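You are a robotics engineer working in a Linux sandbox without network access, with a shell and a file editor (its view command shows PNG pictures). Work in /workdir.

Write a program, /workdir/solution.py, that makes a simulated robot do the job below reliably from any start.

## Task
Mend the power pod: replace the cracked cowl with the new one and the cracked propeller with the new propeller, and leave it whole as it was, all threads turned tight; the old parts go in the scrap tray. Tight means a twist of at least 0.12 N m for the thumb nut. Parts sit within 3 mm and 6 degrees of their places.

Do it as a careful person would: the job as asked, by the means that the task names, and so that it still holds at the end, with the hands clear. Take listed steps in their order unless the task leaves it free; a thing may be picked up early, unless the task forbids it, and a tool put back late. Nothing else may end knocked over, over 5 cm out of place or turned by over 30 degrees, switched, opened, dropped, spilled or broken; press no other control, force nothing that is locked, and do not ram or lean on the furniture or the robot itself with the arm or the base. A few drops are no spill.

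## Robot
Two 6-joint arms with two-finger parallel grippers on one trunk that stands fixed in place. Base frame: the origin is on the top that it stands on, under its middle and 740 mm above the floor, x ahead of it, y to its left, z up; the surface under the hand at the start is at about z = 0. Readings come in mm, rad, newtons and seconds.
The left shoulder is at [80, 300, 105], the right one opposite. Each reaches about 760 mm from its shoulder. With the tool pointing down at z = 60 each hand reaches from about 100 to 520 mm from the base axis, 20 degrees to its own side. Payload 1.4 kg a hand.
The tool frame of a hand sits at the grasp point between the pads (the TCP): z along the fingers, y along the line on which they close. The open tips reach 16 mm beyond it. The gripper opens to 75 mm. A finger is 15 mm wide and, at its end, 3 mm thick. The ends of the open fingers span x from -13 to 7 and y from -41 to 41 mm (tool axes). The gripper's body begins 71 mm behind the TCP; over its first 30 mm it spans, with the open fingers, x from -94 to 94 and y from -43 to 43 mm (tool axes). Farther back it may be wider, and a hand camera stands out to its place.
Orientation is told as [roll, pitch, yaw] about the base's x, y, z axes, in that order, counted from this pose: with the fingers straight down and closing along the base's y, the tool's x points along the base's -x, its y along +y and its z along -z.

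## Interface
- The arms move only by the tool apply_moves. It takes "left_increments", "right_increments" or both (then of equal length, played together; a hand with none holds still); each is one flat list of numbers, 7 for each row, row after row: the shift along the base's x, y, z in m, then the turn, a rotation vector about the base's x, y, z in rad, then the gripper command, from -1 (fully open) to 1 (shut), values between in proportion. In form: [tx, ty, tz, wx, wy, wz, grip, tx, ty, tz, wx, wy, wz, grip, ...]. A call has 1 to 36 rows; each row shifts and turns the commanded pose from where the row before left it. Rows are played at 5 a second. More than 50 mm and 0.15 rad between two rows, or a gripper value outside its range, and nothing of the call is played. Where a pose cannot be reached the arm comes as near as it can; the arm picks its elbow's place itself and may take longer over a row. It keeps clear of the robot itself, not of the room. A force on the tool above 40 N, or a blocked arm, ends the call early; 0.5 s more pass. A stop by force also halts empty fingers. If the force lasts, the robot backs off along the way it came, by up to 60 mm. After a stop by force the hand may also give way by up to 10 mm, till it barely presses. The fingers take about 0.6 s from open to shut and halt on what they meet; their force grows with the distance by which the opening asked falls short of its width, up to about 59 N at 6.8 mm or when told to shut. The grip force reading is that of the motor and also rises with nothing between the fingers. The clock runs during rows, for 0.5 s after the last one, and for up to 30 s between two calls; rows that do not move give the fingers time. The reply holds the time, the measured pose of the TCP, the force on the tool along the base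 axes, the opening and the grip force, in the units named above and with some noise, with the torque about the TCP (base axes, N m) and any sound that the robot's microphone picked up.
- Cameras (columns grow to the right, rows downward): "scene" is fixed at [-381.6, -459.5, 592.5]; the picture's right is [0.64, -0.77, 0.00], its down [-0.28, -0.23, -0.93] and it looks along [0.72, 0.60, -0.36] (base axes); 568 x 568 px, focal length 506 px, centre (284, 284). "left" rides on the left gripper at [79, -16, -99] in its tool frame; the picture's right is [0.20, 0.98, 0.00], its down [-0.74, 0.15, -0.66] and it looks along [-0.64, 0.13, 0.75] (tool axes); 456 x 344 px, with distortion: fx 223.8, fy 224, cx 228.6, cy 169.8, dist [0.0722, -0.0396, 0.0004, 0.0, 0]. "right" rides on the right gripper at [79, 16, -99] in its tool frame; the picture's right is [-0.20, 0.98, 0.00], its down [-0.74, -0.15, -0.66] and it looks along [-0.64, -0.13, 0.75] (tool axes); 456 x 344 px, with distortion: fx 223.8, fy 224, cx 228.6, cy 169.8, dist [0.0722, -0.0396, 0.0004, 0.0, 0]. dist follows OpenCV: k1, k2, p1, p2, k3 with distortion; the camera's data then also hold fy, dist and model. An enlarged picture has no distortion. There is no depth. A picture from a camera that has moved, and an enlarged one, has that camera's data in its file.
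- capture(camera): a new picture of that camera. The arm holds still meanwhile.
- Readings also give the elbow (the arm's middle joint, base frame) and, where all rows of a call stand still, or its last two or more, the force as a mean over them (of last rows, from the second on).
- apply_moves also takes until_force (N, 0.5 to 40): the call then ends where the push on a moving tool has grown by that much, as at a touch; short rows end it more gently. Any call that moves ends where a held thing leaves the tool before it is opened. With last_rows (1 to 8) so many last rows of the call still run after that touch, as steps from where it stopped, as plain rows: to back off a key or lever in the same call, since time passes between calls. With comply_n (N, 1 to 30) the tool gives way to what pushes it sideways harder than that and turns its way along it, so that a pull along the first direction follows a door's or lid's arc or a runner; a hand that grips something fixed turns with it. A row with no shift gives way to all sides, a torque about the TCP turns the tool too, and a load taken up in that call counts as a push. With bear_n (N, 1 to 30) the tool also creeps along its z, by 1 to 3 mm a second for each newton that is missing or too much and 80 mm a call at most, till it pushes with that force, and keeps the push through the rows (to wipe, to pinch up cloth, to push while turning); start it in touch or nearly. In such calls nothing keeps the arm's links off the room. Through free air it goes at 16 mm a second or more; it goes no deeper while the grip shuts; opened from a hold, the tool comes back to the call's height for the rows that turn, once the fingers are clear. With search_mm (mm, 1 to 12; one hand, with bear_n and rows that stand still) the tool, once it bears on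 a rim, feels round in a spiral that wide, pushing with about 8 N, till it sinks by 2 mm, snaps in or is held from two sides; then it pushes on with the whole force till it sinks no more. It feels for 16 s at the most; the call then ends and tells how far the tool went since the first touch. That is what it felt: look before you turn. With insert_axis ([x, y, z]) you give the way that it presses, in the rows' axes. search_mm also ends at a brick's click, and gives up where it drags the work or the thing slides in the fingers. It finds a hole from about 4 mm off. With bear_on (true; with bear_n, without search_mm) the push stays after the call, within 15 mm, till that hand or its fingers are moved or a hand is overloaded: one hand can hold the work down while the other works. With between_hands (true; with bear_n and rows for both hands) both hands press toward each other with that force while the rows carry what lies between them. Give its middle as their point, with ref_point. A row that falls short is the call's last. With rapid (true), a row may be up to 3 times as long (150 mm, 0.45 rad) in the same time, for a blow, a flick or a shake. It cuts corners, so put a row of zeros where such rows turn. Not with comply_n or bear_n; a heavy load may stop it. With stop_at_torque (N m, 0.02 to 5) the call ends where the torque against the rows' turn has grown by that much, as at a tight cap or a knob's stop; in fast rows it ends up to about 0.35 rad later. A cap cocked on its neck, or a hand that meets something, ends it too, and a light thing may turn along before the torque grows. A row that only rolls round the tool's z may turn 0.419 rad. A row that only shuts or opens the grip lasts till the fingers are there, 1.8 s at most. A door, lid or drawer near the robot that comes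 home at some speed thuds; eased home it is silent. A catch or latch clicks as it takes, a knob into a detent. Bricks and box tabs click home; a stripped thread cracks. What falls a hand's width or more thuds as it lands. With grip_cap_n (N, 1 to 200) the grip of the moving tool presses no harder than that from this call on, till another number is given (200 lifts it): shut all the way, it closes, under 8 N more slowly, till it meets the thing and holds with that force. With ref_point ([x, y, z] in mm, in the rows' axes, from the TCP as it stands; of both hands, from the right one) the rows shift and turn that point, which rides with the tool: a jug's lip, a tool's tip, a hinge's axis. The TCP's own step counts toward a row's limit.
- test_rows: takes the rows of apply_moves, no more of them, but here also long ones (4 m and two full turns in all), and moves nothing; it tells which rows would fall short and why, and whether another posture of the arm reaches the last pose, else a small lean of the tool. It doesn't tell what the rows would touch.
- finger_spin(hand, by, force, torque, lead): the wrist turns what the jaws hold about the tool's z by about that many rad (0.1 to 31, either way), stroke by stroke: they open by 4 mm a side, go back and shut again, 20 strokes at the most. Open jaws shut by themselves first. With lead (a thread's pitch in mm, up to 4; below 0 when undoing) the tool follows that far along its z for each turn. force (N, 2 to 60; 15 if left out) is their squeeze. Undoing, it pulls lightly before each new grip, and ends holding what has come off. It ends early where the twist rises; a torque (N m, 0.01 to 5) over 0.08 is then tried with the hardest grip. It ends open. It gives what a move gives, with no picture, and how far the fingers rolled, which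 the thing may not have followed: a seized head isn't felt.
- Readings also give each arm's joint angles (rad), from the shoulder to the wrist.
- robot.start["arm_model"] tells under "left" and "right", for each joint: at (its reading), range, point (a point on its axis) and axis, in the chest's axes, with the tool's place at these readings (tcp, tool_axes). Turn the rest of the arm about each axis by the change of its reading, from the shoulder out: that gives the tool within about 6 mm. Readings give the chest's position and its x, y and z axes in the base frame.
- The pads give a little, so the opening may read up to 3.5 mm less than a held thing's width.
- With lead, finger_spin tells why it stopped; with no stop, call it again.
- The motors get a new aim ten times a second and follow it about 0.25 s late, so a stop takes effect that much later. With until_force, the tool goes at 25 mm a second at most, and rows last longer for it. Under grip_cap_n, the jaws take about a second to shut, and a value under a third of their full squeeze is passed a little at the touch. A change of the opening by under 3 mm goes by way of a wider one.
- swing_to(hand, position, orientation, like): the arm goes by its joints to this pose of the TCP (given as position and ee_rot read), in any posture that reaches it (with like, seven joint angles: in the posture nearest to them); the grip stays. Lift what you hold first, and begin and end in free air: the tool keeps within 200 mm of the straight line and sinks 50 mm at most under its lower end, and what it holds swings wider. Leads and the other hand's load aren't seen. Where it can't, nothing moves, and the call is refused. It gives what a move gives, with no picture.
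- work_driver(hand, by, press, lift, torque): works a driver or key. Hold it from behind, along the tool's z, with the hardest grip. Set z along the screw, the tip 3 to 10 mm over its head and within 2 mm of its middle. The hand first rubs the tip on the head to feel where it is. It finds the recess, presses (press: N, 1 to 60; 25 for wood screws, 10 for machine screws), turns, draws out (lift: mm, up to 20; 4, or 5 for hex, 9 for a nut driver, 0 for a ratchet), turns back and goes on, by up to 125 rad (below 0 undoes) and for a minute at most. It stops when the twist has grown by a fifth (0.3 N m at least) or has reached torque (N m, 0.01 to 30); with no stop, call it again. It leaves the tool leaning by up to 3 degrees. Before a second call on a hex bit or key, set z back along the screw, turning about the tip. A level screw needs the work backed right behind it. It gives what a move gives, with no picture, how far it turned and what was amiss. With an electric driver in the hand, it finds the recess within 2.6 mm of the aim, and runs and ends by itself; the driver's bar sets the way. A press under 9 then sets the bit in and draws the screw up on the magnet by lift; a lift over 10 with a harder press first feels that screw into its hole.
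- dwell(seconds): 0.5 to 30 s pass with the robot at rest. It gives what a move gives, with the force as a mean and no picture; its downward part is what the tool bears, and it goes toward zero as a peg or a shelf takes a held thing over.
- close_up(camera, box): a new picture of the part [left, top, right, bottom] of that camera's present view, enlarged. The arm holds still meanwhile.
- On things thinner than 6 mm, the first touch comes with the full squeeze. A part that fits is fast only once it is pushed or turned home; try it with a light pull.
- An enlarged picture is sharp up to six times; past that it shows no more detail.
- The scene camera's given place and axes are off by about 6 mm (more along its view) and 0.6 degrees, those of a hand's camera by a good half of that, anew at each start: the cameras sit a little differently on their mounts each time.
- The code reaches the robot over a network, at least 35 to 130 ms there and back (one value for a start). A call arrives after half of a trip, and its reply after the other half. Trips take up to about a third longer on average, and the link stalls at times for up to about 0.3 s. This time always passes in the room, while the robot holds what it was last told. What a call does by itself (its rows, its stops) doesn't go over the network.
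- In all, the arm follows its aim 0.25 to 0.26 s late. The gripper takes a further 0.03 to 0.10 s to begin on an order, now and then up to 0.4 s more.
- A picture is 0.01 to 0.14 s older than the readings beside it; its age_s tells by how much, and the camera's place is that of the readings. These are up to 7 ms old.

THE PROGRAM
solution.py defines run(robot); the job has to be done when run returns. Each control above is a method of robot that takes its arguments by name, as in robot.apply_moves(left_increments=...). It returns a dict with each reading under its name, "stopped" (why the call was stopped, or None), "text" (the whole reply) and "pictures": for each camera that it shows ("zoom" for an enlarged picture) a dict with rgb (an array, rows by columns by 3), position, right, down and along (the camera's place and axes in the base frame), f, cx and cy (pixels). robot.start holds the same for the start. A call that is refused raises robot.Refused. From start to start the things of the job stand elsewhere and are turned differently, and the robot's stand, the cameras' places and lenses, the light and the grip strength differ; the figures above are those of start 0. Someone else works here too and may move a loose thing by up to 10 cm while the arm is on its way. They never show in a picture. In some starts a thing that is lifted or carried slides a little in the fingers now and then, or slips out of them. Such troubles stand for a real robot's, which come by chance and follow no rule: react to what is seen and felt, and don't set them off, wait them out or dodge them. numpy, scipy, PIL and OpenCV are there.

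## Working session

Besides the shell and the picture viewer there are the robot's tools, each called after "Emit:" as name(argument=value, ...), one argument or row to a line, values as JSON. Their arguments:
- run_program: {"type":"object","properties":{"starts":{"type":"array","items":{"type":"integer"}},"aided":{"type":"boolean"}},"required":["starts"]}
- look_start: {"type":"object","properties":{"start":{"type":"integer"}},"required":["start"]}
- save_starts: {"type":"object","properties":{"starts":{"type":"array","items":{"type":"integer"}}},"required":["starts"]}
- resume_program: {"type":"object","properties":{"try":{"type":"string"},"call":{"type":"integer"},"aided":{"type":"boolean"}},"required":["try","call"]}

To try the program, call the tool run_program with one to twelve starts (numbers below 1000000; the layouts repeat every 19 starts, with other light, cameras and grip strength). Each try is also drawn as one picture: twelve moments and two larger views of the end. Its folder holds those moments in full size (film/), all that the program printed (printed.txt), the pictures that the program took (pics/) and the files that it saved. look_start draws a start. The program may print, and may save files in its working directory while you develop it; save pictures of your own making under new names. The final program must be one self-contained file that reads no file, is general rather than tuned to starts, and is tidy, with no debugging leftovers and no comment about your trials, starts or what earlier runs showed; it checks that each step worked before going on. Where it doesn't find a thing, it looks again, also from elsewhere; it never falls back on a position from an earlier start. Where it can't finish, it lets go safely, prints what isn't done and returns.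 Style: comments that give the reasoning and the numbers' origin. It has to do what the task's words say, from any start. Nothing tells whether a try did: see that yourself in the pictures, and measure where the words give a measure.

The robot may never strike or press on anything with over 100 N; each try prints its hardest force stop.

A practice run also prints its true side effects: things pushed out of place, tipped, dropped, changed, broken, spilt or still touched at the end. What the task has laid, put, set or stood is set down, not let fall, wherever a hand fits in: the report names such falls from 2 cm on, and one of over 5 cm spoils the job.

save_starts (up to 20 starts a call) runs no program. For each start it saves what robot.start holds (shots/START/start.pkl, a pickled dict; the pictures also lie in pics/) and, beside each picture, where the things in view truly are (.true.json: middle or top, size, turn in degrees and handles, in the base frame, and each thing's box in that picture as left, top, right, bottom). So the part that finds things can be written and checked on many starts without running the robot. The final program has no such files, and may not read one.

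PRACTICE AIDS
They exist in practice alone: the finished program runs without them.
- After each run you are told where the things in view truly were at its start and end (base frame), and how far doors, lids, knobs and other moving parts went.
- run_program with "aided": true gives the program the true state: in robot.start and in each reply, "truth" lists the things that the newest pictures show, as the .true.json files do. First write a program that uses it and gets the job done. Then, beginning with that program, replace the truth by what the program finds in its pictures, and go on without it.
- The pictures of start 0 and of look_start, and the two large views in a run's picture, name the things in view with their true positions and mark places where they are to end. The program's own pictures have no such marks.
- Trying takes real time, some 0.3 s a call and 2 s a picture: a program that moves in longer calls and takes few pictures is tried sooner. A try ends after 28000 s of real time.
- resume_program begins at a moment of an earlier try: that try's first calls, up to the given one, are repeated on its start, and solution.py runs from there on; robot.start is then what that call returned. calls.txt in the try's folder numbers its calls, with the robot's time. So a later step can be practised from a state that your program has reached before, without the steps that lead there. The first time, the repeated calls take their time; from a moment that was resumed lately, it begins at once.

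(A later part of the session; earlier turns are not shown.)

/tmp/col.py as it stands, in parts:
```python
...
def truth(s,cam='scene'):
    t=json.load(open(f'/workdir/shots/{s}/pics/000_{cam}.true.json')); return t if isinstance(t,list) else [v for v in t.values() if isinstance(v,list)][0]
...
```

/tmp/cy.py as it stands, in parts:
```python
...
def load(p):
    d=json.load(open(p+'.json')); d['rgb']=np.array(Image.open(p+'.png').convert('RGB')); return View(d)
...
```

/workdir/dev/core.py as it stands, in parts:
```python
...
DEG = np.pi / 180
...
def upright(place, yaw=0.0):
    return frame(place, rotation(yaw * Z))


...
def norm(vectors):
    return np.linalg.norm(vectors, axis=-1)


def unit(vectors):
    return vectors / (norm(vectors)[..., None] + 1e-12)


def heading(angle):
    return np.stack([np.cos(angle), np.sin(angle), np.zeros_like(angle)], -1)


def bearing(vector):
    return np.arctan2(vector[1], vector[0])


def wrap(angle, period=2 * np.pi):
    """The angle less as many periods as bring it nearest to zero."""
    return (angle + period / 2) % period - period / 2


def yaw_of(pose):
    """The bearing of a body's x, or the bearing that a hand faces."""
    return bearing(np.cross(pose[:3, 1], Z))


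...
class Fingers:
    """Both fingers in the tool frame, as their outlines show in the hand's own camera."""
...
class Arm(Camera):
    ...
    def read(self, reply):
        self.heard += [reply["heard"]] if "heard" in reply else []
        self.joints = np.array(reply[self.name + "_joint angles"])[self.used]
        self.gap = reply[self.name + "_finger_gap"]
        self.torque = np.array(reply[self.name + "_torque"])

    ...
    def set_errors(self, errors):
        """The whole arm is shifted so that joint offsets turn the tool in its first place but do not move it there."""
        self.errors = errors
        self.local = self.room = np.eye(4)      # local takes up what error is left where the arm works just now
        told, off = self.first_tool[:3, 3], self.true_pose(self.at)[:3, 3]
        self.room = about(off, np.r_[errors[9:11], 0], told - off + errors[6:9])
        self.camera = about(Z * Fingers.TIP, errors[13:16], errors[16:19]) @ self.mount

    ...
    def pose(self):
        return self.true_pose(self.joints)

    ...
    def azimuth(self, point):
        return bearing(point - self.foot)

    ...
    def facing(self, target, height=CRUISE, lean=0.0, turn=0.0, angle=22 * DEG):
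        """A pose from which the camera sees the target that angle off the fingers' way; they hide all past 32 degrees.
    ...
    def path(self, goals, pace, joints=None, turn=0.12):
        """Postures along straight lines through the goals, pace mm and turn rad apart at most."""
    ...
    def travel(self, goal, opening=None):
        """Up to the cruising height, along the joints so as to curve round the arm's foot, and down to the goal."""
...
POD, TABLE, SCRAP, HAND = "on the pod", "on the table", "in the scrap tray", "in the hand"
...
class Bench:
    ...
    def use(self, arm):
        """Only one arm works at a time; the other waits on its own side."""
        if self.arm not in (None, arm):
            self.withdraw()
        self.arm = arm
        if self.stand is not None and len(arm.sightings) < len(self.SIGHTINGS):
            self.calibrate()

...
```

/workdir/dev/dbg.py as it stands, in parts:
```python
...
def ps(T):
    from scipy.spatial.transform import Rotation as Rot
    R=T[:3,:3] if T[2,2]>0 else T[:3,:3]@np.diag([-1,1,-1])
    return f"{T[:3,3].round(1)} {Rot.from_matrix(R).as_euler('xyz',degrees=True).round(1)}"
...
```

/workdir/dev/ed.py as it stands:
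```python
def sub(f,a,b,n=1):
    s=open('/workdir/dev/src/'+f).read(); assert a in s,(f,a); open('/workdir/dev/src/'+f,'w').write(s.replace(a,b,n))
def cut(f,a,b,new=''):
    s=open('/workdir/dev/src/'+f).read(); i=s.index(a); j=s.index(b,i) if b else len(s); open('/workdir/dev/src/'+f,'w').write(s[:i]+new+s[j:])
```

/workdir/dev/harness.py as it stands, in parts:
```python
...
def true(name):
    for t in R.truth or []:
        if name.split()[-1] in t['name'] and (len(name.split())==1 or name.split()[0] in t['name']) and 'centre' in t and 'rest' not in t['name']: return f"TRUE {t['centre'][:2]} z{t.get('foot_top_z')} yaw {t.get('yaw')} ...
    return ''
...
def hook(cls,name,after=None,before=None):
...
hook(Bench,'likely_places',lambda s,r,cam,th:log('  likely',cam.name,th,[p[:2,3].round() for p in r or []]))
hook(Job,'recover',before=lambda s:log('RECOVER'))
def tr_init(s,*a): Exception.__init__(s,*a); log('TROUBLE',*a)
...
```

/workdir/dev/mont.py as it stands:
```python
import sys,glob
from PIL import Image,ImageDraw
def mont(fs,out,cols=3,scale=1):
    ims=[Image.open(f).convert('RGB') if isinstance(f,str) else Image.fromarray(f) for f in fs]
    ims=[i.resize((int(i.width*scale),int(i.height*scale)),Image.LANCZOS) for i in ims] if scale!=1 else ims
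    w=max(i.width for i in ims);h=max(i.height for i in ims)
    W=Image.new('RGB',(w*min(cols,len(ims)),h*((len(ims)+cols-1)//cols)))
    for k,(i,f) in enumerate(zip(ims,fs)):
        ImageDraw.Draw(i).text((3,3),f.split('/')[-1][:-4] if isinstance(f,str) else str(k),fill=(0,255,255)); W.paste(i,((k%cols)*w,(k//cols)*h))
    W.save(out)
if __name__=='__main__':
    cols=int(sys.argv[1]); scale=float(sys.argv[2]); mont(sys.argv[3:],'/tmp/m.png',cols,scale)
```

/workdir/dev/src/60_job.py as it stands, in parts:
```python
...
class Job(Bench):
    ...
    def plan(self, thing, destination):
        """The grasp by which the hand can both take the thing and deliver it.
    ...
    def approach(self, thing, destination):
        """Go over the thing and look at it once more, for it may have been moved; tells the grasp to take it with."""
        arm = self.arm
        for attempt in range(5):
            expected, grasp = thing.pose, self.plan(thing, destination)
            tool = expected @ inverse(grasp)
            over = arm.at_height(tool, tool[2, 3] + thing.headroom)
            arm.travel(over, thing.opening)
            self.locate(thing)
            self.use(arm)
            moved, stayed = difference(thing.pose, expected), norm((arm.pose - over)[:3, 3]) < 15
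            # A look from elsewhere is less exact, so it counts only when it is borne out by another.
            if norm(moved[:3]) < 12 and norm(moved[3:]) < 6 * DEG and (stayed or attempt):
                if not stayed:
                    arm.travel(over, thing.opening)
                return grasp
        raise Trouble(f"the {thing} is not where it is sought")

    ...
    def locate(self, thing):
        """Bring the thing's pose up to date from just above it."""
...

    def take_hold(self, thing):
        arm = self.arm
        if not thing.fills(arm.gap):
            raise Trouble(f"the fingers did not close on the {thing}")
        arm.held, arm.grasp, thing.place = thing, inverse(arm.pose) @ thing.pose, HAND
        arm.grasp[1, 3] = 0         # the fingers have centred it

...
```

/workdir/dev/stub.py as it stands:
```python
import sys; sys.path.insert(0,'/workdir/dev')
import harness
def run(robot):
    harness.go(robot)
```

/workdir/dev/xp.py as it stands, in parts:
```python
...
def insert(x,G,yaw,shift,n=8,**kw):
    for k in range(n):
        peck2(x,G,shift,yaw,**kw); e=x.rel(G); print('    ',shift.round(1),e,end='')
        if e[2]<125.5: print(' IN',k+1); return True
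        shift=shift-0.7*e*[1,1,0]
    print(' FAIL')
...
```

View /tmp/m.png

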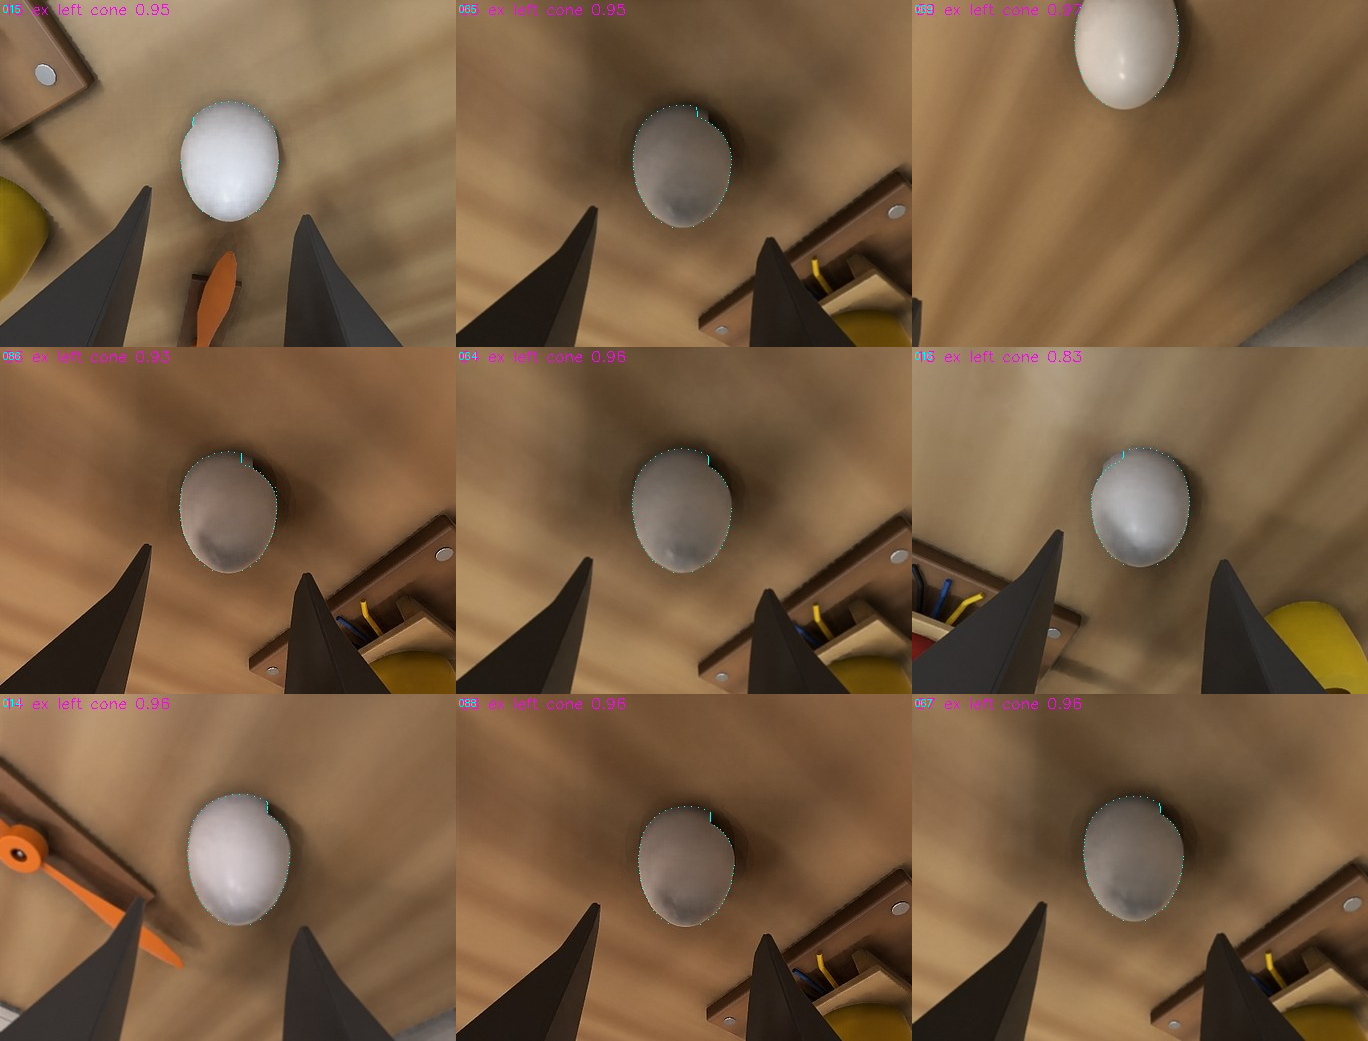

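```bash
cd /workdir; cat > /tmp/mv.py <<'E'
import sys,glob,ast,re,numpy as np
for f in sorted(glob.glob(f'/workdir/runs/03[1-69]*/truth.txt')):
    log=open(f.replace('truth.txt','log.txt')).read().splitlines()
    steps=[(int(l[1:].split()[0]),l.split('STEP ')[1].split(' real')[0]) for l in log if 'STEP' in l]
    last={}; ev={}
    for l in open(f):
        n,t,rest=l.split(' ',2); n=int(n)
        st=[s for k,s in steps if k<n]; st=st[-1] if st else 'stock'
        for name,c,yaw,tilt in ast.literal_eval(rest):
            c=np.array(c)
            if name in last:
                c0,n0,st0,y0=last[name]
                if (np.linalg.norm((c-c0)[:2])>4 or abs(y0-yaw)>5 and abs(y0-yaw)<355) and abs(c[2]-c0[2])<2 and c[2]<30 and name!='cracked propeller': ev.setdefault(name,[]).append((n0,n,st[:8],round(float(np.linalg.norm((c-c0)[:2]))),yaw-y0))
            last[name]=(c,n,st,yaw)
    if ev: print(f.split('/')[-2],ev)
E
python3 /tmp/mv.py | cut -c1-260
python3 - <<'E'
import pickle,numpy as np
R=pickle.load(open('/tmp/cy2.pkl','rb'))
for d,n,rel,el,dist,fs in sorted(R,key=lambda r:abs(r[2])):
    if abs(rel)>37:
        g=max(s*c for e,s,c in fs if abs(e)<4); b=max((s*c,e) for e,s,c in fs if abs(e)>=5)
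        print(round(rel),round(el),round(dist),round(g/b[0],2),round(b[1]),end=' | ')
print()
print('worst wrong/right',sorted(round(max(s*c for e,s,c in fs if abs(e)>=5)/max(s*c for e,s,c in fs if abs(e)<4),3) for *_,fs in R)[-10:])
E
```

```text
031_start11 {'thick washer': [(248, 249, '9 washer', 66, 0.0), (249, 250, '9 washer', 12, 1.0), (250, 251, '9 washer', 9, -1.0)]}
031_start3 {'new cowl': [(175, 176, '6 new co', 65, -1.0)]}
032_start1 {'spinner cone': [(352, 353, '11 cone ', 84, -341.0)]}
033_start10 {'new propeller': [(221, 222, '8 new pr', 4, 0.0)]}
033_start13 {'thumb nut': [(215, 252, '10 thumb', 65, -1.0), (252, 253, '10 thumb', 31, -6.0)]}
033_start14 {'thumb nut': [(217, 237, '10 thumb', 72, 3.0)]}
033_start202 {'spinner cone': [(244, 245, '10 thumb', 96, 16.0)]}
034_start201 {'spinner cone': [(260, 261, '10 thumb', 89, -1.0)]}
039_start11 {'new cowl': [(180, 181, '6 new co', 72, -1.0), (181, 182, '6 new co', 6, 0.0)]}
039_start18 {'scrap tray': [(145, 146, '3 cracke', 4, 0.0)]}
039_start2 {'spinner cone': [(44, 45, '0 cone o', 4, -9.0)]}
39 43 372 1.35 -25 | 40 26 194 1.43 24 | 40 40 353 1.41 27 | 42 27 310 1.39 19 | 43 32 329 1.33 15 | -51 16 291 1.33 8 | -51 25 193 1.48 16 | 51 28 199 1.39 -9 | -54 39 356 1.65 17 | -55 26 188 1.45 9 | 63 26 185 1.13 6 | 64 26 190 1.59 -18 | 64 26 188 1.32 20 | 65 44 373 1.2 -27 | 66 24 195 1.16 21 | 67 26 196 1.28 20 | -67 24 195 1.47 -20 | -69 25 185 1.68 -15 | -72 23 195 1.72 24 | -72 27 201 1.67 18 | -73 25 187 1.71 25 | 73 19 291 1.0 19 | -87 25 189 1.71 -29 | -87 25 197 1.41 -12 | -87 25 194 1.98 -37 | 88 25 192 1.94 -24 | 88 24 194 1.94 19 | 88 26 190 1.58 -23 | -88 26 199 1.46 13 | 89 25 194 1.37 -39 | -90 27 191 1.52 -18 | 
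worst wrong/right [np.float64(0.973), np.float64(0.985), np.float64(0.995), np.float64(1.0), np.float64(1.001), np.float64(1.002), np.float64(1.059), np.float64(1.061), np.float64(1.064), np.float64(1.072)]
```

```bash
cd /workdir/dev; python3 - <<'E'
from ed import *
sub('60_job.py','''        for attempt in range(5):
            expected, grasp = thing.pose, self.plan(thing, destination)
''','''        for attempt in range(5):
            turn_known = thing is self.cone and thing.place == TABLE and self.find_notches()
            expected, grasp = thing.pose, self.plan(thing, destination)
''')
sub('60_job.py','''            self.use(arm)
            moved, stayed =''','''            self.use(arm)
            if turn_known:
                thing.pose = upright(thing.pose[:3, 3], yaw_of(expected))
            moved, stayed =''')
sub('60_job.py','''    def take_hold(self, thing):
''','''    def find_notches(self):
        """Look into one of the cone's notches; tells whether that worked.

        The hand that grips the cone sees them edge-on, which leaves its turn open by 15 degrees."""
        arm, cone = self.arm, self.cone
        for _ in range(3):
            point = cone.pose[:3, 3]
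            turn = np.clip(wrap(bearing(cone.pose[:3, 1]) - arm.azimuth(point), np.pi), -75 * DEG, 75 * DEG)
            try:
                # As low as clears the pod: higher up the hand would lean, and so look outward again.
                arm.travel(arm.facing(point, self.OVER_SHAFT + Fingers.TIP, turn=turn), arm.OPEN)
            except Trouble:
                break
            self.locate(cone)
            self.use(arm)
            sight = unit((cone.pose[:3, 3] - arm.lens.eye)[:2])
            if norm(cone.pose[:3, 3] - point) < 20 and abs(sight @ cone.pose[:2, 1]) > np.cos(50 * DEG):
                return True
        return False

    def take_hold(self, thing):
''')
s=open('harness.py').read()
if 'find_notches' not in s:
    s=s.replace("hook(Job,'recover'","hook(Job,'find_notches',lambda s,r:log('NOTCHES',r,ps(s.cone.pose),'rel',np.degrees(wrap(bearing(s.cone.pose[:3,3]-s.arm.lens.eye)-yaw_of(s.cone.pose),np.pi)).round(),true('cone')))\nhook(Job,'recover'")
    open('harness.py','w').write(s)
E
python3 build.py; cat plans.py | head -50; cat stub_vm.py
```

```text
import sys,pickle,glob,re; sys.path.insert(0,'/workdir/dev')
import harness,core
from core import *
from multiprocessing import Pool
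from collections import Counter,defaultdict
harness.log=lambda *a:None
Arm.clear_of_itself=lambda s,g,o:norm(g[:2,3]-s.foot[:2])>120 and norm(g[:2,3])>100
def case(a):
    run,e3=a; rng=np.random.default_rng(sum(map(ord,run))+e3+20); out=[]
    job=pickle.load(open(f'{run}/state0.pkl','rb')); late=pickle.load(open(f'{run}/state6.pkl','rb')); job.arms=late.arms; job.tray.pose=late.tray.pose; job.rest=None
    for a in job.arms:
        a.held=None; e=a.errors.copy(); e[3]=e3*DEG; e[4]=rng.normal()*1.5*DEG; e[5]=rng.normal()*3*DEG; e[1:3]=rng.normal(size=2)*.6*DEG; e[6:9]=rng.normal(size=3)*2.5; a.set_errors(e)
    for th,dest in job.steps:
        ends=[th.pose,{POD:job.stand,SCRAP:job.tray.pose,TABLE:th.pose}[dest]]; job.arm=arm=job.arm_for(*(p[:3,3] for p in ends))
        res='ok'; lean=-1
        try:
            if th is job.nut: job.stroke(8 if dest==TABLE else 3)
            g=inverse(job.stroke(8)[0])@th.pose if (th,dest)==(job.nut,TABLE) else job.plan(th,dest)
            lean=round(np.degrees(np.arccos(-g[2,2])))
            if isinstance(th.body,Propeller): lean=(lean,round(abs(abs(np.degrees(wrap(yaw_of(inverse(g)))))-90)))
            pose=next(job.places(th,dest,g),None)
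            if pose is None: res='via table'
            else:
                for k in range(6):
                    g2=stepped(g,np.r_[rng.normal(size=3)*[1,0,1.3],rng.normal(size=3)*np.array([.3,.3 if th.body.period else .8,1.5])*DEG])
                    p=next(job.places(th,dest,g2),None)
                    if p is None: res='marginal'; break
                    if dest==POD and th is not job.cone:
                        t=upright(p[:3,3],yaw_of(p)+job.turn_on_shaft(th,p,g2)); tip=lifted(t,SHAFT_TIP-th.seat)
                        if any(arm.solve(about(p[:3,3],s*job.TWIST*Z,-3*Z)@tip@inverse(g2),margin=0.02) is None for s in(-1,1)): res='twist'
                        if any(arm.solve(lifted(q,4)@inverse(g2),margin=0.02) is None for q in(t,p)): res='down'
                    if dest==POD:
                        try: arm.at_height(p@inverse(g2),arm.CRUISE)
                        except Trouble: res='cruise'
        except Trouble as t: res='NONE'; pose=None
        out.append((res,run.split('/')[-1],'A' if job.stand[1,3]>200 else 'B',e3,str(th),dest,lean))
        if pose is None: pose=job.seated(th) if dest==POD else upright((200,600,0))
        if th is job.new_propeller: job.rest=upright(th.pose[:3,3]*(1,1,0),yaw_of(th.pose))
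        th.pose,th.place=pose,dest
    return out
if __name__=='__main__':
    runs={}
    for r in sorted(glob.glob('/workdir/runs/03[1-6]_start*/state6.pkl')): runs[int(re.search(r'start(\d+)',r).group(1))%19]=r[:-11]
    R=sum(Pool(2).map(case,list(product(runs.values(),eval(sys.argv[1])))),[])
    print(Counter(r[0] for r in R))
    for k,v in sorted(Counter((r[2:6],r[0]) for r in R if r[0]!='ok').items()): print(k,v)
    D=defaultdict(Counter)
    for r in R:
        if 'propeller' in r[4]: D[r[4],r[2],r[3]][r[6]]+=1
    for k in sorted(D): print(k,dict(D[k]))
import sys; sys.path.insert(0,'/workdir/dev')
import harness, numpy as np
def run(robot):
    harness.virtual_mover(int(np.asarray(robot.start['pictures']['scene']['rgb']).sum()))
    harness.go(robot)
```

```bash
cd /workdir/dev; cat > /tmp/nt.py <<'E'
import sys,pickle,glob; sys.path.insert(0,'/workdir/dev')
import harness,core
from core import *
from collections import defaultdict
job=pickle.load(open('/workdir/runs/039_start0/state11.pkl','rb')); arm=job.arms[0]
rng=np.random.default_rng(0); D=defaultdict(list)
for e3 in(-10,-5,0,5,10):
  for k in range(120):
    e=arm.errors.copy(); e[3]=e3*DEG; e[4]=rng.normal()*2*DEG; e[5]=rng.normal()*3*DEG; arm.set_errors(e)
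    r=rng.choice([140,200,260,320,400,460]); P=arm.foot+r*heading(rng.uniform(-1.3,1.3)); d=rng.choice([-1,1])*rng.uniform(60,90)*DEG
    try:
        p=arm.facing(P,149.5,turn=np.clip(d,-75*DEG,75*DEG)); eye=(p@arm.camera)[:3,3]
        D[e3,r].append(abs(np.degrees(wrap(bearing(P-eye)-arm.azimuth(P)-d,np.pi))))
    except Trouble: D[e3,r].append(999)
for e3 in(-10,-5,0,5,10): print(e3,{int(r):(round(np.median(D[e3,r])),round(max(D[e3,r]))) for r in(140,200,260,320,400,460)})
E
python3 /tmp/nt.py
```

```text
Traceback (most recent call last):
  File "/tmp/nt.py", line 2, in <module>
    import harness,core
  File "/workdir/dev/harness.py", line 3, in <module>
    import numpy as np, cv2, core
  File "/workdir/dev/core.py", line 20, in <module>
    from scipy.ndimage import gaussian_filter1d
  File "/tmp/nt.py", line 5, in <module>
    job=pickle.load(open('/workdir/runs/039_start0/state11.pkl','rb')); arm=job.arms[0]
AttributeError: Can't get attribute 'Job' on <module 'core' from '/workdir/dev/core.py'>
```

```bash
cd /workdir/dev; mv /tmp/nt.py /tmp/notchtest.py; rm -rf /tmp/__pycache__; python3 /tmp/notchtest.py
```

```text
-10 {140: (9, 20), 200: (21, 34), 260: (17, 30), 320: (23, 28), 400: (23, 39), 460: (30, 42)}
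-5 {140: (5, 18), 200: (15, 28), 260: (6, 20), 320: (11, 24), 400: (21, 33), 460: (30, 38)}
0 {140: (16, 23), 200: (0, 13), 260: (0, 15), 320: (1, 12), 400: (13, 25), 460: (20, 34)}
5 {140: (7, 26), 200: (0, 14), 260: (0, 14), 320: (3, 14), 400: (10, 20), 460: (15, 29)}
10 {140: (12, 26), 200: (3, 15), 260: (0, 14), 320: (0, 13), 400: (0, 20), 460: (14, 26)}
```

```bash
cd /workdir
cp dev/stub.py solution.py
```

```text
(no output)
```

Emit:
run_program(
  starts=[405,205,15,3],
  aided=true,
)

```text
start 405: the program ran to its end; ended at 614 s after 359 calls; force stops 0; side effects: none; picture: runs/041_start405/film.png
truly, at the start (base frame, mm): new cowl middle [378.0, 476.0, 26.0], turned 68.0 degrees; spinner backplate middle [367.0, 305.0, 95.0], turned -90.0 degrees; new propeller middle [248.0, 444.0, 20.0], turned -114.0 degrees; spinner cone middle [367.0, 305.0, 124.0], turned -90.0 degrees; cracked cowl middle [367.0, 305.0, 62.0], turned -90.0 degrees; cracked propeller middle [367.0, 305.0, 103.0], turned -90.0 degrees; red plug middle [434.0, -275.0, 6.0], turned -90.0 degrees; orange plug middle [430.0, -330.0, 6.0], turned -90.0 degrees; red plug middle [434.0, -215.0, 6.0], turned -90.0 degrees; red lead middle [313.0, -245.0, 3.0]; black plug middle [434.0, -160.0, 6.0], turned -90.0 degrees; leaflet middle [590.0, 379.0, 133.0], turned -91.0 degrees; scrap tray middle [296.0, 142.0, 15.0], turned -104.0 degrees; black lead middle [313.0, -130.0, 3.0]; black plug middle [434.0, -100.0, 6.0], turned -90.0 degrees; propeller rest middle [248.0, 444.0, 12.0], turned -114.0 degrees
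truly, at the end (base frame, mm): new cowl middle [367.0, 305.0, 62.0], turned 40.0 degrees; spinner backplate middle [366.0, 305.0, 95.0], turned -111.0 degrees; new propeller middle [367.0, 306.0, 103.0], turned -90.0 degrees; thick washer middle [366.0, 305.0, 111.0], turned -130.0 degrees; thumb nut middle [367.0, 305.0, 119.0], turned 46.0 degrees; spinner cone middle [367.0, 305.0, 124.0], turned -90.0 degrees; cracked cowl middle [363.0, 145.0, 30.0], turned -118.0 degrees; cracked propeller middle [285.0, 106.0, 9.0], turned 166.0 degrees; scrap top [296.0, 142.0, 4.0], turned -104.0 degrees; red plug middle [434.0, -275.0, 6.0], turned -90.0 degrees; orange plug middle [430.0, -330.0, 6.0], turned -90.0 degrees; red plug middle [434.0, -215.0, 6.0], turned -90.0 degrees; red lead middle [313.0, -245.0, 3.0]; black plug middle [434.0, -160.0, 6.0], turned -90.0 degrees; propeller rest middle [248.0, 444.0, 12.0], turned -114.0 degrees; black lead middle [313.0, -130.0, 3.0]

start 205: the program ran to its end; ended at 643 s after 386 calls; force stops 0; side effects: none; picture: runs/041_start205/film.png
truly, at the start (base frame, mm): new cowl middle [228.0, 103.0, 26.0], turned 145.0 degrees; spinner backplate middle [317.0, 55.0, 95.0], turned -90.0 degrees; new propeller middle [265.0, 308.0, 20.0], turned -63.0 degrees; spinner cone middle [317.0, 55.0, 124.0], turned -90.0 degrees; cracked cowl middle [317.0, 55.0, 62.0], turned -90.0 degrees; cracked propeller middle [317.0, 55.0, 103.0], turned -90.0 degrees; scrap top [418.0, -213.0, 4.0], turned -96.0 degrees; black plug middle [384.0, -350.0, 6.0], turned -90.0 degrees; scrap tray middle [418.0, -213.0, 15.0], turned -96.0 degrees; black plug middle [384.0, -410.0, 6.0], turned -90.0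 degrees; propeller rest middle [265.0, 308.0, 12.0], turned -63.0 degrees; black lead middle [263.0, -380.0, 3.0]; red plug middle [384.0, -465.0, 6.0], turned -90.0 degrees; leaflet middle [536.0, 123.0, 133.0], turned -98.0 degrees; red plug middle [384.0, -525.0, 6.0], turned -90.0 degrees; red lead middle [263.0, -495.0, 3.0]
truly, at the end (base frame, mm): new cowl middle [317.0, 55.0, 62.0], turned 150.0 degrees; spinner backplate middle [317.0, 55.0, 95.0], turned -136.0 degrees; new propeller middle [317.0, 55.0, 103.0], turned 90.0 degrees; thick washer middle [316.0, 55.0, 111.0], turned -113.0 degrees; thumb nut middle [317.0, 55.0, 119.0], turned -111.0 degrees; spinner cone middle [317.0, 55.0, 124.0], turned -90.0 degrees; cracked cowl middle [352.0, -192.0, 30.0], turned -124.0 degrees; cracked propeller middle [413.0, -257.0, 9.0], turned 174.0 degrees; scrap top [418.0, -213.0, 4.0], turned -96.0 degrees; black lead middle [263.0, -380.0, 3.0]; propeller rest middle [265.0, 308.0, 12.0], turned -63.0 degrees; red lead middle [263.0, -495.0, 3.0]; black plug middle [384.0, -410.0, 6.0], turned -90.0 degrees; black plug middle [384.0, -350.0, 6.0], turned -90.0 degrees; red plug middle [384.0, -465.0, 6.0], turned -90.0 degrees; red plug middle [384.0, -525.0, 6.0], turned -90.0 degrees

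start 15: the program ran to its end; ended at 651 s after 373 calls; force stops 0; side effects: none; picture: runs/041_start15/film.png
truly, at the start (base frame, mm): new cowl middle [228.0, 103.0, 26.0], turned 145.0 degrees; spinner backplate middle [317.0, 55.0, 95.0], turned -90.0 degrees; new propeller middle [265.0, 308.0, 20.0], turned -63.0 degrees; spinner cone middle [317.0, 55.0, 124.0], turned -90.0 degrees; cracked cowl middle [317.0, 55.0, 62.0], turned -90.0 degrees; cracked propeller middle [317.0, 55.0, 103.0], turned -90.0 degrees; scrap top [418.0, -213.0, 4.0], turned -96.0 degrees; black plug middle [384.0, -350.0, 6.0], turned -90.0 degrees; scrap tray middle [418.0, -213.0, 15.0], turned -96.0 degrees; black plug middle [384.0, -410.0, 6.0], turned -90.0 degrees; propeller rest middle [265.0, 308.0, 12.0], turned -63.0 degrees; black lead middle [263.0, -380.0, 3.0]; red plug middle [384.0, -465.0, 6.0], turned -90.0 degrees; leaflet middle [536.0, 123.0, 133.0], turned -98.0 degrees; red plug middle [384.0, -525.0, 6.0], turned -90.0 degrees; red lead middle [263.0, -495.0, 3.0]
truly, at the end (base frame, mm): new cowl middle [317.0, 55.0, 62.0], turned 152.0 degrees; spinner backplate middle [317.0, 55.0, 95.0], turned -129.0 degrees; new propeller middle [317.0, 55.0, 103.0], turned 89.0 degrees; thick washer middle [318.0, 55.0, 111.0], turned -128.0 degrees; thumb nut middle [317.0, 55.0, 119.0], turned -117.0 degrees; spinner cone middle [317.0, 55.0, 124.0], turned -90.0 degrees; cracked cowl middle [353.0, -191.0, 30.0], turned -124.0 degrees; cracked propeller middle [412.0, -256.0, 9.0], turned 174.0 degrees; scrap top [418.0, -213.0, 4.0], turned -96.0 degrees; black lead middle [263.0, -380.0, 3.0]; propeller rest middle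 [264.0, 308.0, 12.0], turned -63.0 degrees; red lead middle [263.0, -495.0, 3.0]; black plug middle [384.0, -410.0, 6.0], turned -90.0 degrees; black plug middle [384.0, -350.0, 6.0], turned -90.0 degrees; red plug middle [384.0, -465.0, 6.0], turned -90.0 degrees; red plug middle [384.0, -525.0, 6.0], turned -90.0 degrees

start 3: the program ran to its end; ended at 607 s after 338 calls; force stops 0; side effects: none; picture: runs/041_start3/film.png
truly, at the start (base frame, mm): new cowl middle [409.0, 413.0, 26.0], turned -55.0 degrees; spinner backplate middle [367.0, 305.0, 95.0], turned -90.0 degrees; new propeller middle [357.0, 554.0, 20.0], turned -128.0 degrees; spinner cone middle [367.0, 305.0, 124.0], turned -90.0 degrees; cracked cowl middle [367.0, 305.0, 62.0], turned -90.0 degrees; cracked propeller middle [367.0, 305.0, 103.0], turned -90.0 degrees; scrap top [402.0, 112.0, 4.0], turned -113.0 degrees; red plug middle [434.0, -275.0, 6.0], turned -90.0 degrees; orange plug middle [430.0, -330.0, 6.0], turned -90.0 degrees; red plug middle [434.0, -215.0, 6.0], turned -90.0 degrees; red lead middle [313.0, -245.0, 3.0]; black plug middle [434.0, -160.0, 6.0], turned -90.0 degrees; scrap tray middle [402.0, 112.0, 15.0], turned -113.0 degrees; black lead middle [313.0, -130.0, 3.0]; black plug middle [434.0, -100.0, 6.0], turned -90.0 degrees; leaflet middle [624.0, 468.0, 133.0], turned -89.0 degrees
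truly, at the end (base frame, mm): new cowl middle [367.0, 305.0, 62.0], turned -120.0 degrees; spinner backplate middle [367.0, 305.0, 95.0], turned -90.0 degrees; new propeller middle [367.0, 305.0, 103.0], turned -90.0 degrees; thick washer middle [366.0, 305.0, 111.0], turned -89.0 degrees; thumb nut middle [367.0, 305.0, 119.0], turned -152.0 degrees; spinner cone middle [367.0, 305.0, 124.0], turned -90.0 degrees; cracked cowl middle [330.0, 117.0, 30.0], turned -125.0 degrees; cracked propeller middle [414.0, 147.0, 9.0], turned 157.0 degrees; red plug middle [434.0, -275.0, 6.0], turned -90.0 degrees; orange plug middle [430.0, -330.0, 6.0], turned -90.0 degrees; red plug middle [434.0, -215.0, 6.0], turned -90.0 degrees; red lead middle [313.0, -245.0, 3.0]; black plug middle [434.0, -160.0, 6.0], turned -90.0 degrees; black lead middle [313.0, -130.0, 3.0]; black plug middle [434.0, -100.0, 6.0], turned -90.0 degrees; propeller rest middle [356.0, 554.0, 12.0], turned -128.0 degrees
```

```bash
cd /workdir; for d in runs/041_*; do echo $d; sed -n '/STEP 11/,$p' $d/log.txt | grep -v " mv " | cut -c1-190; cat $d/printed.txt | head -5; done; F=$(for d in runs/041_*; do n=$(sed -n '/STEP 11/,$p' $d/log.txt | grep -m1 "ex left cone" | sed 's/.*fit \([0-9]*\) .*/\1/'); printf "$d/fits/%03d.jpg " $n; done); G=$(for d in runs/041_*; do n=$(sed -n '/STEP 6/,$p' $d/log.txt | grep -m1 "ex left new cowl" | sed 's/.*fit \([0-9]*\) .*/\1/'); printf "$d/fits/%03d.jpg " $n; done); python3 dev/mont.py 4 0.85 $F $G
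```

```text
runs/041_start15
[331 609s] STEP 11 cone on the pod real 765
[333 614s]   fit 56 ex left cone 0.96/79 [296.6 398.6   1.6] [-0.  -0.4 65.1] d [-3.6 -1.1  1.5]
[333 614s]    -> [296.6 398.6   1.6] [ 0.   0.  65.1] TRUE [297.0, 396.0] z[0.0, 50.0] yaw -25.0 tilt 0
[333 614s] NOTCHES True [296.6 398.6   1.6] [ 0.   0.  65.1] rel 89.0 TRUE [297.0, 396.0] z[0.0, 50.0] yaw -25.0 tilt 0
[356 614s] PLAN cone on the pod [295.2 398.   30. ] [-0.  -8.  22.6]
[358 622s]   fit 57 ex left cone 0.99/71 [299.3 398.4   1.6] [ 0.4 -0.4 65. ] d [ 2.7 -0.2 -0. ]
[358 622s]    -> [299.3 398.4   1.6] [ 0.  0. 65.] TRUE [297.0, 396.0] z[0.0, 50.0] yaw -25.0 tilt 0
[364 636s]   fit 58 hold 0.82/60 [319.8  57.7 146. ] [-0.4 -1.3  1.1] d [0.7 0.2 0.6]
[364 636s]    grasp [ 1.2  0.8 27.7] [ -5.6   5.  -43.1] room [320.2  57.4 145.6] [-0.4 -1.3  1.1] TRUE [317.0, 57.0] z[145.0, 197.0] yaw -90.0 tilt 1
[365 636s]   fit 59 pod 0.80/230 [319.3  56.8   0.1] [0.1 0.2 0.5] d [0.6 0.2 0.1]
[371 646s] RECOVER
[373 651s] END real 839
runs/041_start205
[344 604s] STEP 11 cone on the pod real 769
[346 608s]   fit 60 ex left cone 0.97/80 [298.2 398.3   2.5] [   0.     0.3 -112. ] d [-2.4 -1.2  1.1]
[346 608s]    -> [298.2 398.3   2.5] [   0.    0. -112.] TRUE [298.0, 397.0] z[0.0, 50.0] yaw -22.0 tilt 0
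[346 608s] NOTCHES True [298.2 398.3   2.5] [   0.    0. -112.] rel 90.0 TRUE [298.0, 397.0] z[0.0, 50.0] yaw -22.0 tilt 0
[369 608s] PLAN cone on the pod [296.9 397.7  31. ] [ 0.  -8.  22.4]
[371 615s]   fit 61 ex left cone 0.96/69 [301.  398.    2.5] [  -0.3    0.4 -112.4] d [ 2.7 -0.3 -0. ]
[371 615s]    -> [301.  398.    2.5] [   0.     0.  -112.4] TRUE [298.0, 397.0] z[0.0, 50.0] yaw -22.0 tilt 0
[377 628s]   fit 62 hold 0.68/49 [319.8  58.1 143.3] [  -0.2    1.6 -179.3] d [ 1.4 -0.2  0.3]
[377 628s]    grasp [ 1.4  0.3 28.8] [  6.4  -4.5 134.1] room [319.9  58.  143.2] [  -0.2    1.6 -179.3] TRUE [317.0, 56.0] z[142.0, 194.0] yaw -90.0 tilt 2
[378 628s]   fit 63 pod 0.78/201 [318.6  56.8   0. ] [   0.     0.  -179.7] d [ 0.1 -0.1  0. ]
[384 638s] RECOVER
[386 643s] END real 838
runs/041_start3
[318 571s] STEP 11 cone on the pod real 714
[320 577s]   fit 52 ex left cone 0.90/75 [193.3 491.1   1.3] [ 0.3  0.1 52.1] d [-1.6 -0.4 -0.1]
[320 577s]    -> [193.3 491.1   1.3] [ 0.   0.  52.1] TRUE [193.0, 491.0] z[0.0, 50.0] yaw -37.0 tilt 0
[320 577s] NOTCHES True [193.3 491.1   1.3] [ 0.   0.  52.1] rel 79.0 TRUE [193.0, 491.0] z[0.0, 50.0] yaw -37.0 tilt 0
[321 577s] PLAN cone on the pod [193.3 491.1  29.1] [ 0.   0.  55.1]
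[323 582s]   fit 53 ex left cone 0.98/61 [194.4 492.3   2. ] [ 0.3 -0.1 51.4] d [1.1 1.2 0.7]
[323 582s]    -> [194.4 492.3   2. ] [ 0.   0.  51.4] TRUE [193.0, 491.0] z[0.0, 50.0] yaw -37.0 tilt 0
[329 594s]   fit 54 hold 0.95/61 [369.1 305.9 145.1] [ 1.1 -0.9 -0.3] d [0.8 0.7 0. ]
[329 594s]    grasp [-1.   0.6 26.5] [-1.2 -0.7  3.1] room [369.1 305.9 145.1] [ 1.1 -0.9 -0.3] TRUE [369.0, 305.0] z[144.0, 195.0] yaw -90.0 tilt 1
[330 594s]   fit 55 pod 0.77/210 [366.4 305.3   0.7] [-0.1  0.3 -0.1] d [-1.  -0.6  0.7]
[336 603s] RECOVER
[338 607s] END real 767
runs/041_start405
[332 580s] STEP 11 cone on the pod real 733
[334 585s]   fit 51 ex left cone 0.91/73 [182.9 499.4   1.8] [  -0.2    0.  -124.2] d [-2.1 -0.4  0.6]
[334 585s]    -> [182.9 499.4   1.8] [ 0.   0.  55.8] TRUE [182.0, 497.0] z[0.0, 50.0] yaw -33.0 tilt 0
[334 585s] NOTCHES True [182.9 499.4   1.8] [ 0.   0.  55.8] rel 77.0 TRUE [182.0, 497.0] z[0.0, 50.0] yaw -33.0 tilt 0
[342 585s] PLAN cone on the pod [182.9 499.4  29.6] [  0.    0.  138.3]
[344 589s]   fit 52 ex left cone 0.88/73 [183.6 500.5   2.4] [ 0.3 -0.1 56. ] d [0.7 1.1 0.6]
[344 589s]    -> [183.6 500.5   2.4] [ 0.  0. 56.] TRUE [182.0, 497.0] z[0.0, 50.0] yaw -33.0 tilt 0
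[350 602s]   fit 53 hold 0.82/73 [368.  307.3 142. ] [-0.7 -1.2  1.1] d [0.2 1.4 0.1]
[350 602s]    grasp [ 0.1  0.5 28.3] [ 0.8 -0.2 81.4] room [368.  307.3 141.9] [-0.7 -1.2  1.1] TRUE [367.0, 306.0] z[142.0, 193.0] yaw -89.0 tilt 1
[351 602s]   fit 54 pod 0.86/192 [366.5 305.6  -0. ] [ 0.1  0.2 -0.2] d [-0.4  0.3 -0. ]
[357 611s] RECOVER
[359 614s] END real 787
```

View /tmp/m.png

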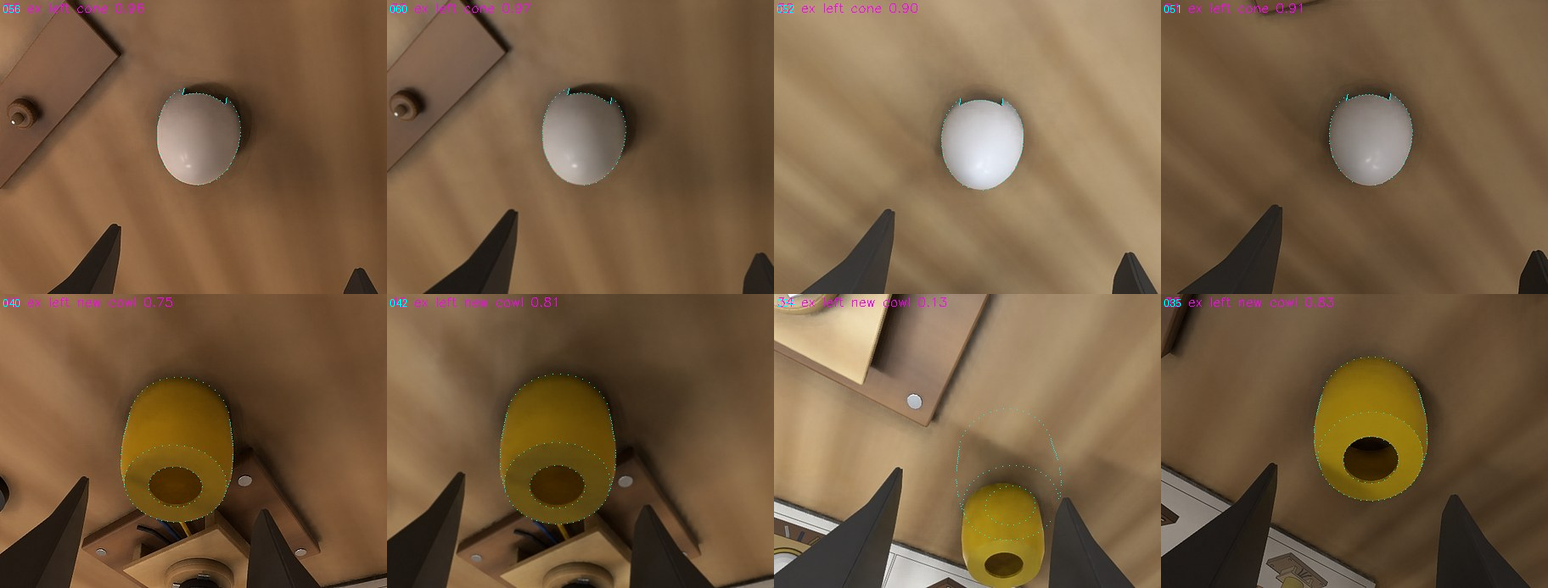

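```bash
cd /workdir; cp dev/stub_vm.py solution.py
```

```text
(no output)
```

Emit:
run_program(
  starts=[16,4,11,13],
  aided=true,
)

```text
start 16: the program ran to its end; ended at 720 s after 446 calls; force stops 0; side effects: none; picture: runs/042_start16/film.png
truly, at the start (base frame, mm): new cowl middle [171.0, 159.0, 26.0], turned 32.0 degrees; spinner backplate middle [317.0, 55.0, 95.0], turned -90.0 degrees; new propeller middle [314.0, 237.0, 20.0], turned -76.0 degrees; spinner cone middle [317.0, 55.0, 124.0], turned -90.0 degrees; cracked cowl middle [317.0, 55.0, 62.0], turned -90.0 degrees; cracked propeller middle [317.0, 55.0, 103.0], turned -90.0 degrees; scrap top [440.0, -196.0, 4.0], turned -82.0 degrees; black plug middle [384.0, -350.0, 6.0], turned -90.0 degrees; propeller rest middle [314.0, 237.0, 12.0], turned -76.0 degrees; scrap tray middle [440.0, -196.0, 15.0], turned -82.0 degrees; black plug middle [384.0, -410.0, 6.0], turned -90.0 degrees; black lead middle [263.0, -380.0, 3.0]; red plug middle [384.0, -465.0, 6.0], turned -90.0 degrees; leaflet middle [539.0, 141.0, 133.0], turned -93.0 degrees; red plug middle [384.0, -525.0, 6.0], turned -90.0 degrees; red lead middle [263.0, -495.0, 3.0]
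truly, at the end (base frame, mm): new cowl middle [316.0, 55.0, 62.0], turned 20.0 degrees; spinner backplate middle [317.0, 54.0, 95.0], turned -89.0 degrees; new propeller middle [317.0, 56.0, 103.0], turned 90.0 degrees; thick washer middle [317.0, 55.0, 111.0], turned -91.0 degrees; thumb nut middle [317.0, 55.0, 119.0], turned -147.0 degrees; spinner cone middle [317.0, 55.0, 124.0], turned -90.0 degrees; cracked cowl middle [372.0, -186.0, 30.0], turned -124.0 degrees; cracked propeller middle [441.0, -238.0, 9.0], turned -172.0 degrees; scrap top [440.0, -196.0, 4.0], turned -82.0 degrees; black lead middle [263.0, -380.0, 3.0]; red lead middle [263.0, -495.0, 3.0]; black plug middle [384.0, -410.0, 6.0], turned -90.0 degrees; black plug middle [384.0, -350.0, 6.0], turned -90.0 degrees; red plug middle [384.0, -465.0, 6.0], turned -90.0 degrees; propeller rest middle [314.0, 237.0, 12.0], turned -76.0 degrees; red plug middle [384.0, -525.0, 6.0], turned -90.0 degrees

start 4: the program ran to its end; ended at 638 s after 391 calls; force stops 0; side effects: none; picture: runs/042_start4/film.png
truly, at the start (base frame, mm): spinner backplate middle [367.0, 305.0, 95.0], turned -90.0 degrees; new propeller middle [342.0, 523.0, 20.0], turned -109.0 degrees; spinner cone middle [367.0, 305.0, 124.0], turned -90.0 degrees; cracked cowl middle [367.0, 305.0, 62.0], turned -90.0 degrees; cracked propeller middle [367.0, 305.0, 103.0], turned -90.0 degrees; scrap top [458.0, 98.0, 4.0], turned -91.0 degrees; red plug middle [434.0, -275.0, 6.0], turned -90.0 degrees; orange plug middle [430.0, -330.0, 6.0], turned -90.0 degrees; red plug middle [434.0, -215.0, 6.0], turned -90.0 degrees; red lead middle [313.0, -245.0, 3.0]; black plug middle [434.0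, -160.0, 6.0], turned -90.0 degrees; black lead middle [313.0, -130.0, 3.0]; black plug middle [434.0, -100.0, 6.0], turned -90.0 degrees; scrap tray middle [458.0, 98.0, 15.0], turned -91.0 degrees; leaflet middle [612.0, 419.0, 133.0], turned -92.0 degrees; propeller rest middle [342.0, 523.0, 12.0], turned -109.0 degrees
truly, at the end (base frame, mm): new cowl middle [367.0, 305.0, 62.0], turned -178.0 degrees; spinner backplate middle [367.0, 305.0, 95.0], turned -90.0 degrees; new propeller middle [367.0, 305.0, 103.0], turned -90.0 degrees; thick washer middle [367.0, 305.0, 111.0], turned -129.0 degrees; thumb nut middle [367.0, 305.0, 119.0], turned -155.0 degrees; spinner cone middle [367.0, 305.0, 124.0], turned -90.0 degrees; cracked cowl middle [385.0, 75.0, 30.0], turned -126.0 degrees; cracked propeller middle [454.0, 132.0, 9.0], turned 179.0 degrees; scrap top [458.0, 98.0, 4.0], turned -91.0 degrees; red plug middle [434.0, -275.0, 6.0], turned -90.0 degrees; orange plug middle [430.0, -330.0, 6.0], turned -90.0 degrees; red plug middle [434.0, -215.0, 6.0], turned -90.0 degrees; red lead middle [313.0, -245.0, 3.0]; black plug middle [434.0, -160.0, 6.0], turned -90.0 degrees; black lead middle [313.0, -130.0, 3.0]; black plug middle [434.0, -100.0, 6.0], turned -90.0 degrees

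start 11: the program ran to its end; ended at 747 s after 506 calls; force stops 0; side effects: none; picture: runs/042_start11/film.png
truly, at the start (base frame, mm): new cowl middle [421.0, 177.0, 26.0], turned 29.0 degrees; spinner backplate middle [317.0, 55.0, 95.0], turned -90.0 degrees; new propeller middle [169.0, 185.0, 20.0], turned -82.0 degrees; spinner cone middle [317.0, 55.0, 124.0], turned -90.0 degrees; cracked cowl middle [317.0, 55.0, 62.0], turned -90.0 degrees; cracked propeller middle [317.0, 55.0, 103.0], turned -90.0 degrees; scrap top [412.0, -228.0, 4.0], turned -87.0 degrees; black plug middle [384.0, -350.0, 6.0], turned -90.0 degrees; scrap tray middle [412.0, -228.0, 15.0], turned -87.0 degrees; black plug middle [384.0, -410.0, 6.0], turned -90.0 degrees; black lead middle [263.0, -380.0, 3.0]; red plug middle [384.0, -465.0, 6.0], turned -90.0 degrees; red plug middle [384.0, -525.0, 6.0], turned -90.0 degrees; leaflet middle [616.0, 135.0, 133.0], turned -90.0 degrees; red lead middle [263.0, -495.0, 3.0]; propeller rest middle [169.0, 185.0, 12.0], turned -82.0 degrees
truly, at the end (base frame, mm): new cowl middle [316.0, 55.0, 62.0], turned 4.0 degrees; spinner backplate middle [317.0, 55.0, 95.0], turned -91.0 degrees; new propeller middle [317.0, 55.0, 103.0], turned -90.0 degrees; thick washer middle [316.0, 55.0, 111.0], turned -92.0 degrees; thumb nut middle [317.0, 55.0, 119.0], turned -144.0 degrees; spinner cone middle [317.0, 55.0, 124.0], turned -90.0 degrees; cracked cowl middle [348.0, -212.0, 30.0], turned -127.0 degrees; cracked propeller middle [415.0, -268.0, 9.0], turned -178.0 degrees; scrap top [412.0, -228.0, 4.0], turned -87.0 degrees; black lead middle [263.0, -380.0, 3.0]; red lead middle [263.0, -495.0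, 3.0]; black plug middle [384.0, -410.0, 6.0], turned -90.0 degrees; black plug middle [384.0, -350.0, 6.0], turned -90.0 degrees; red plug middle [384.0, -465.0, 6.0], turned -90.0 degrees; red plug middle [384.0, -525.0, 6.0], turned -90.0 degrees; propeller rest middle [170.0, 185.0, 12.0], turned -81.0 degrees

start 13: the program ran to its end; ended at 643 s after 403 calls; force stops 0; side effects: none; picture: runs/042_start13/film.png
truly, at the start (base frame, mm): new cowl middle [493.0, 418.0, 26.0], turned 83.0 degrees; spinner backplate middle [367.0, 305.0, 95.0], turned -90.0 degrees; new propeller middle [310.0, 446.0, 20.0], turned -121.0 degrees; spinner cone middle [367.0, 305.0, 124.0], turned -90.0 degrees; cracked cowl middle [367.0, 305.0, 62.0], turned -90.0 degrees; cracked propeller middle [367.0, 305.0, 103.0], turned -90.0 degrees; scrap top [398.0, 99.0, 4.0], turned -90.0 degrees; red plug middle [434.0, -275.0, 6.0], turned -90.0 degrees; orange plug middle [430.0, -330.0, 6.0], turned -90.0 degrees; red plug middle [434.0, -215.0, 6.0], turned -90.0 degrees; red lead middle [313.0, -245.0, 3.0]; black plug middle [434.0, -160.0, 6.0], turned -90.0 degrees; propeller rest middle [310.0, 446.0, 12.0], turned -121.0 degrees; black lead middle [313.0, -130.0, 3.0]; scrap tray middle [398.0, 99.0, 15.0], turned -90.0 degrees; black plug middle [434.0, -100.0, 6.0], turned -90.0 degrees
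truly, at the end (base frame, mm): new cowl middle [367.0, 305.0, 62.0], turned 68.0 degrees; spinner backplate middle [368.0, 305.0, 95.0], turned -90.0 degrees; new propeller middle [367.0, 304.0, 103.0], turned -91.0 degrees; thick washer middle [367.0, 305.0, 111.0], turned -90.0 degrees; thumb nut middle [367.0, 305.0, 119.0], turned -159.0 degrees; spinner cone middle [367.0, 305.0, 124.0], turned -90.0 degrees; cracked cowl middle [330.0, 78.0, 30.0], turned -131.0 degrees; cracked propeller middle [395.0, 132.0, 9.0], turned 180.0 degrees; scrap top [398.0, 98.0, 4.0], turned -90.0 degrees; red plug middle [434.0, -275.0, 6.0], turned -90.0 degrees; orange plug middle [430.0, -330.0, 6.0], turned -90.0 degrees; red plug middle [434.0, -215.0, 6.0], turned -90.0 degrees; red lead middle [313.0, -245.0, 3.0]; black plug middle [434.0, -160.0, 6.0], turned -90.0 degrees; propeller rest middle [309.0, 446.0, 12.0], turned -121.0 degrees; black lead middle [313.0, -130.0, 3.0]
```

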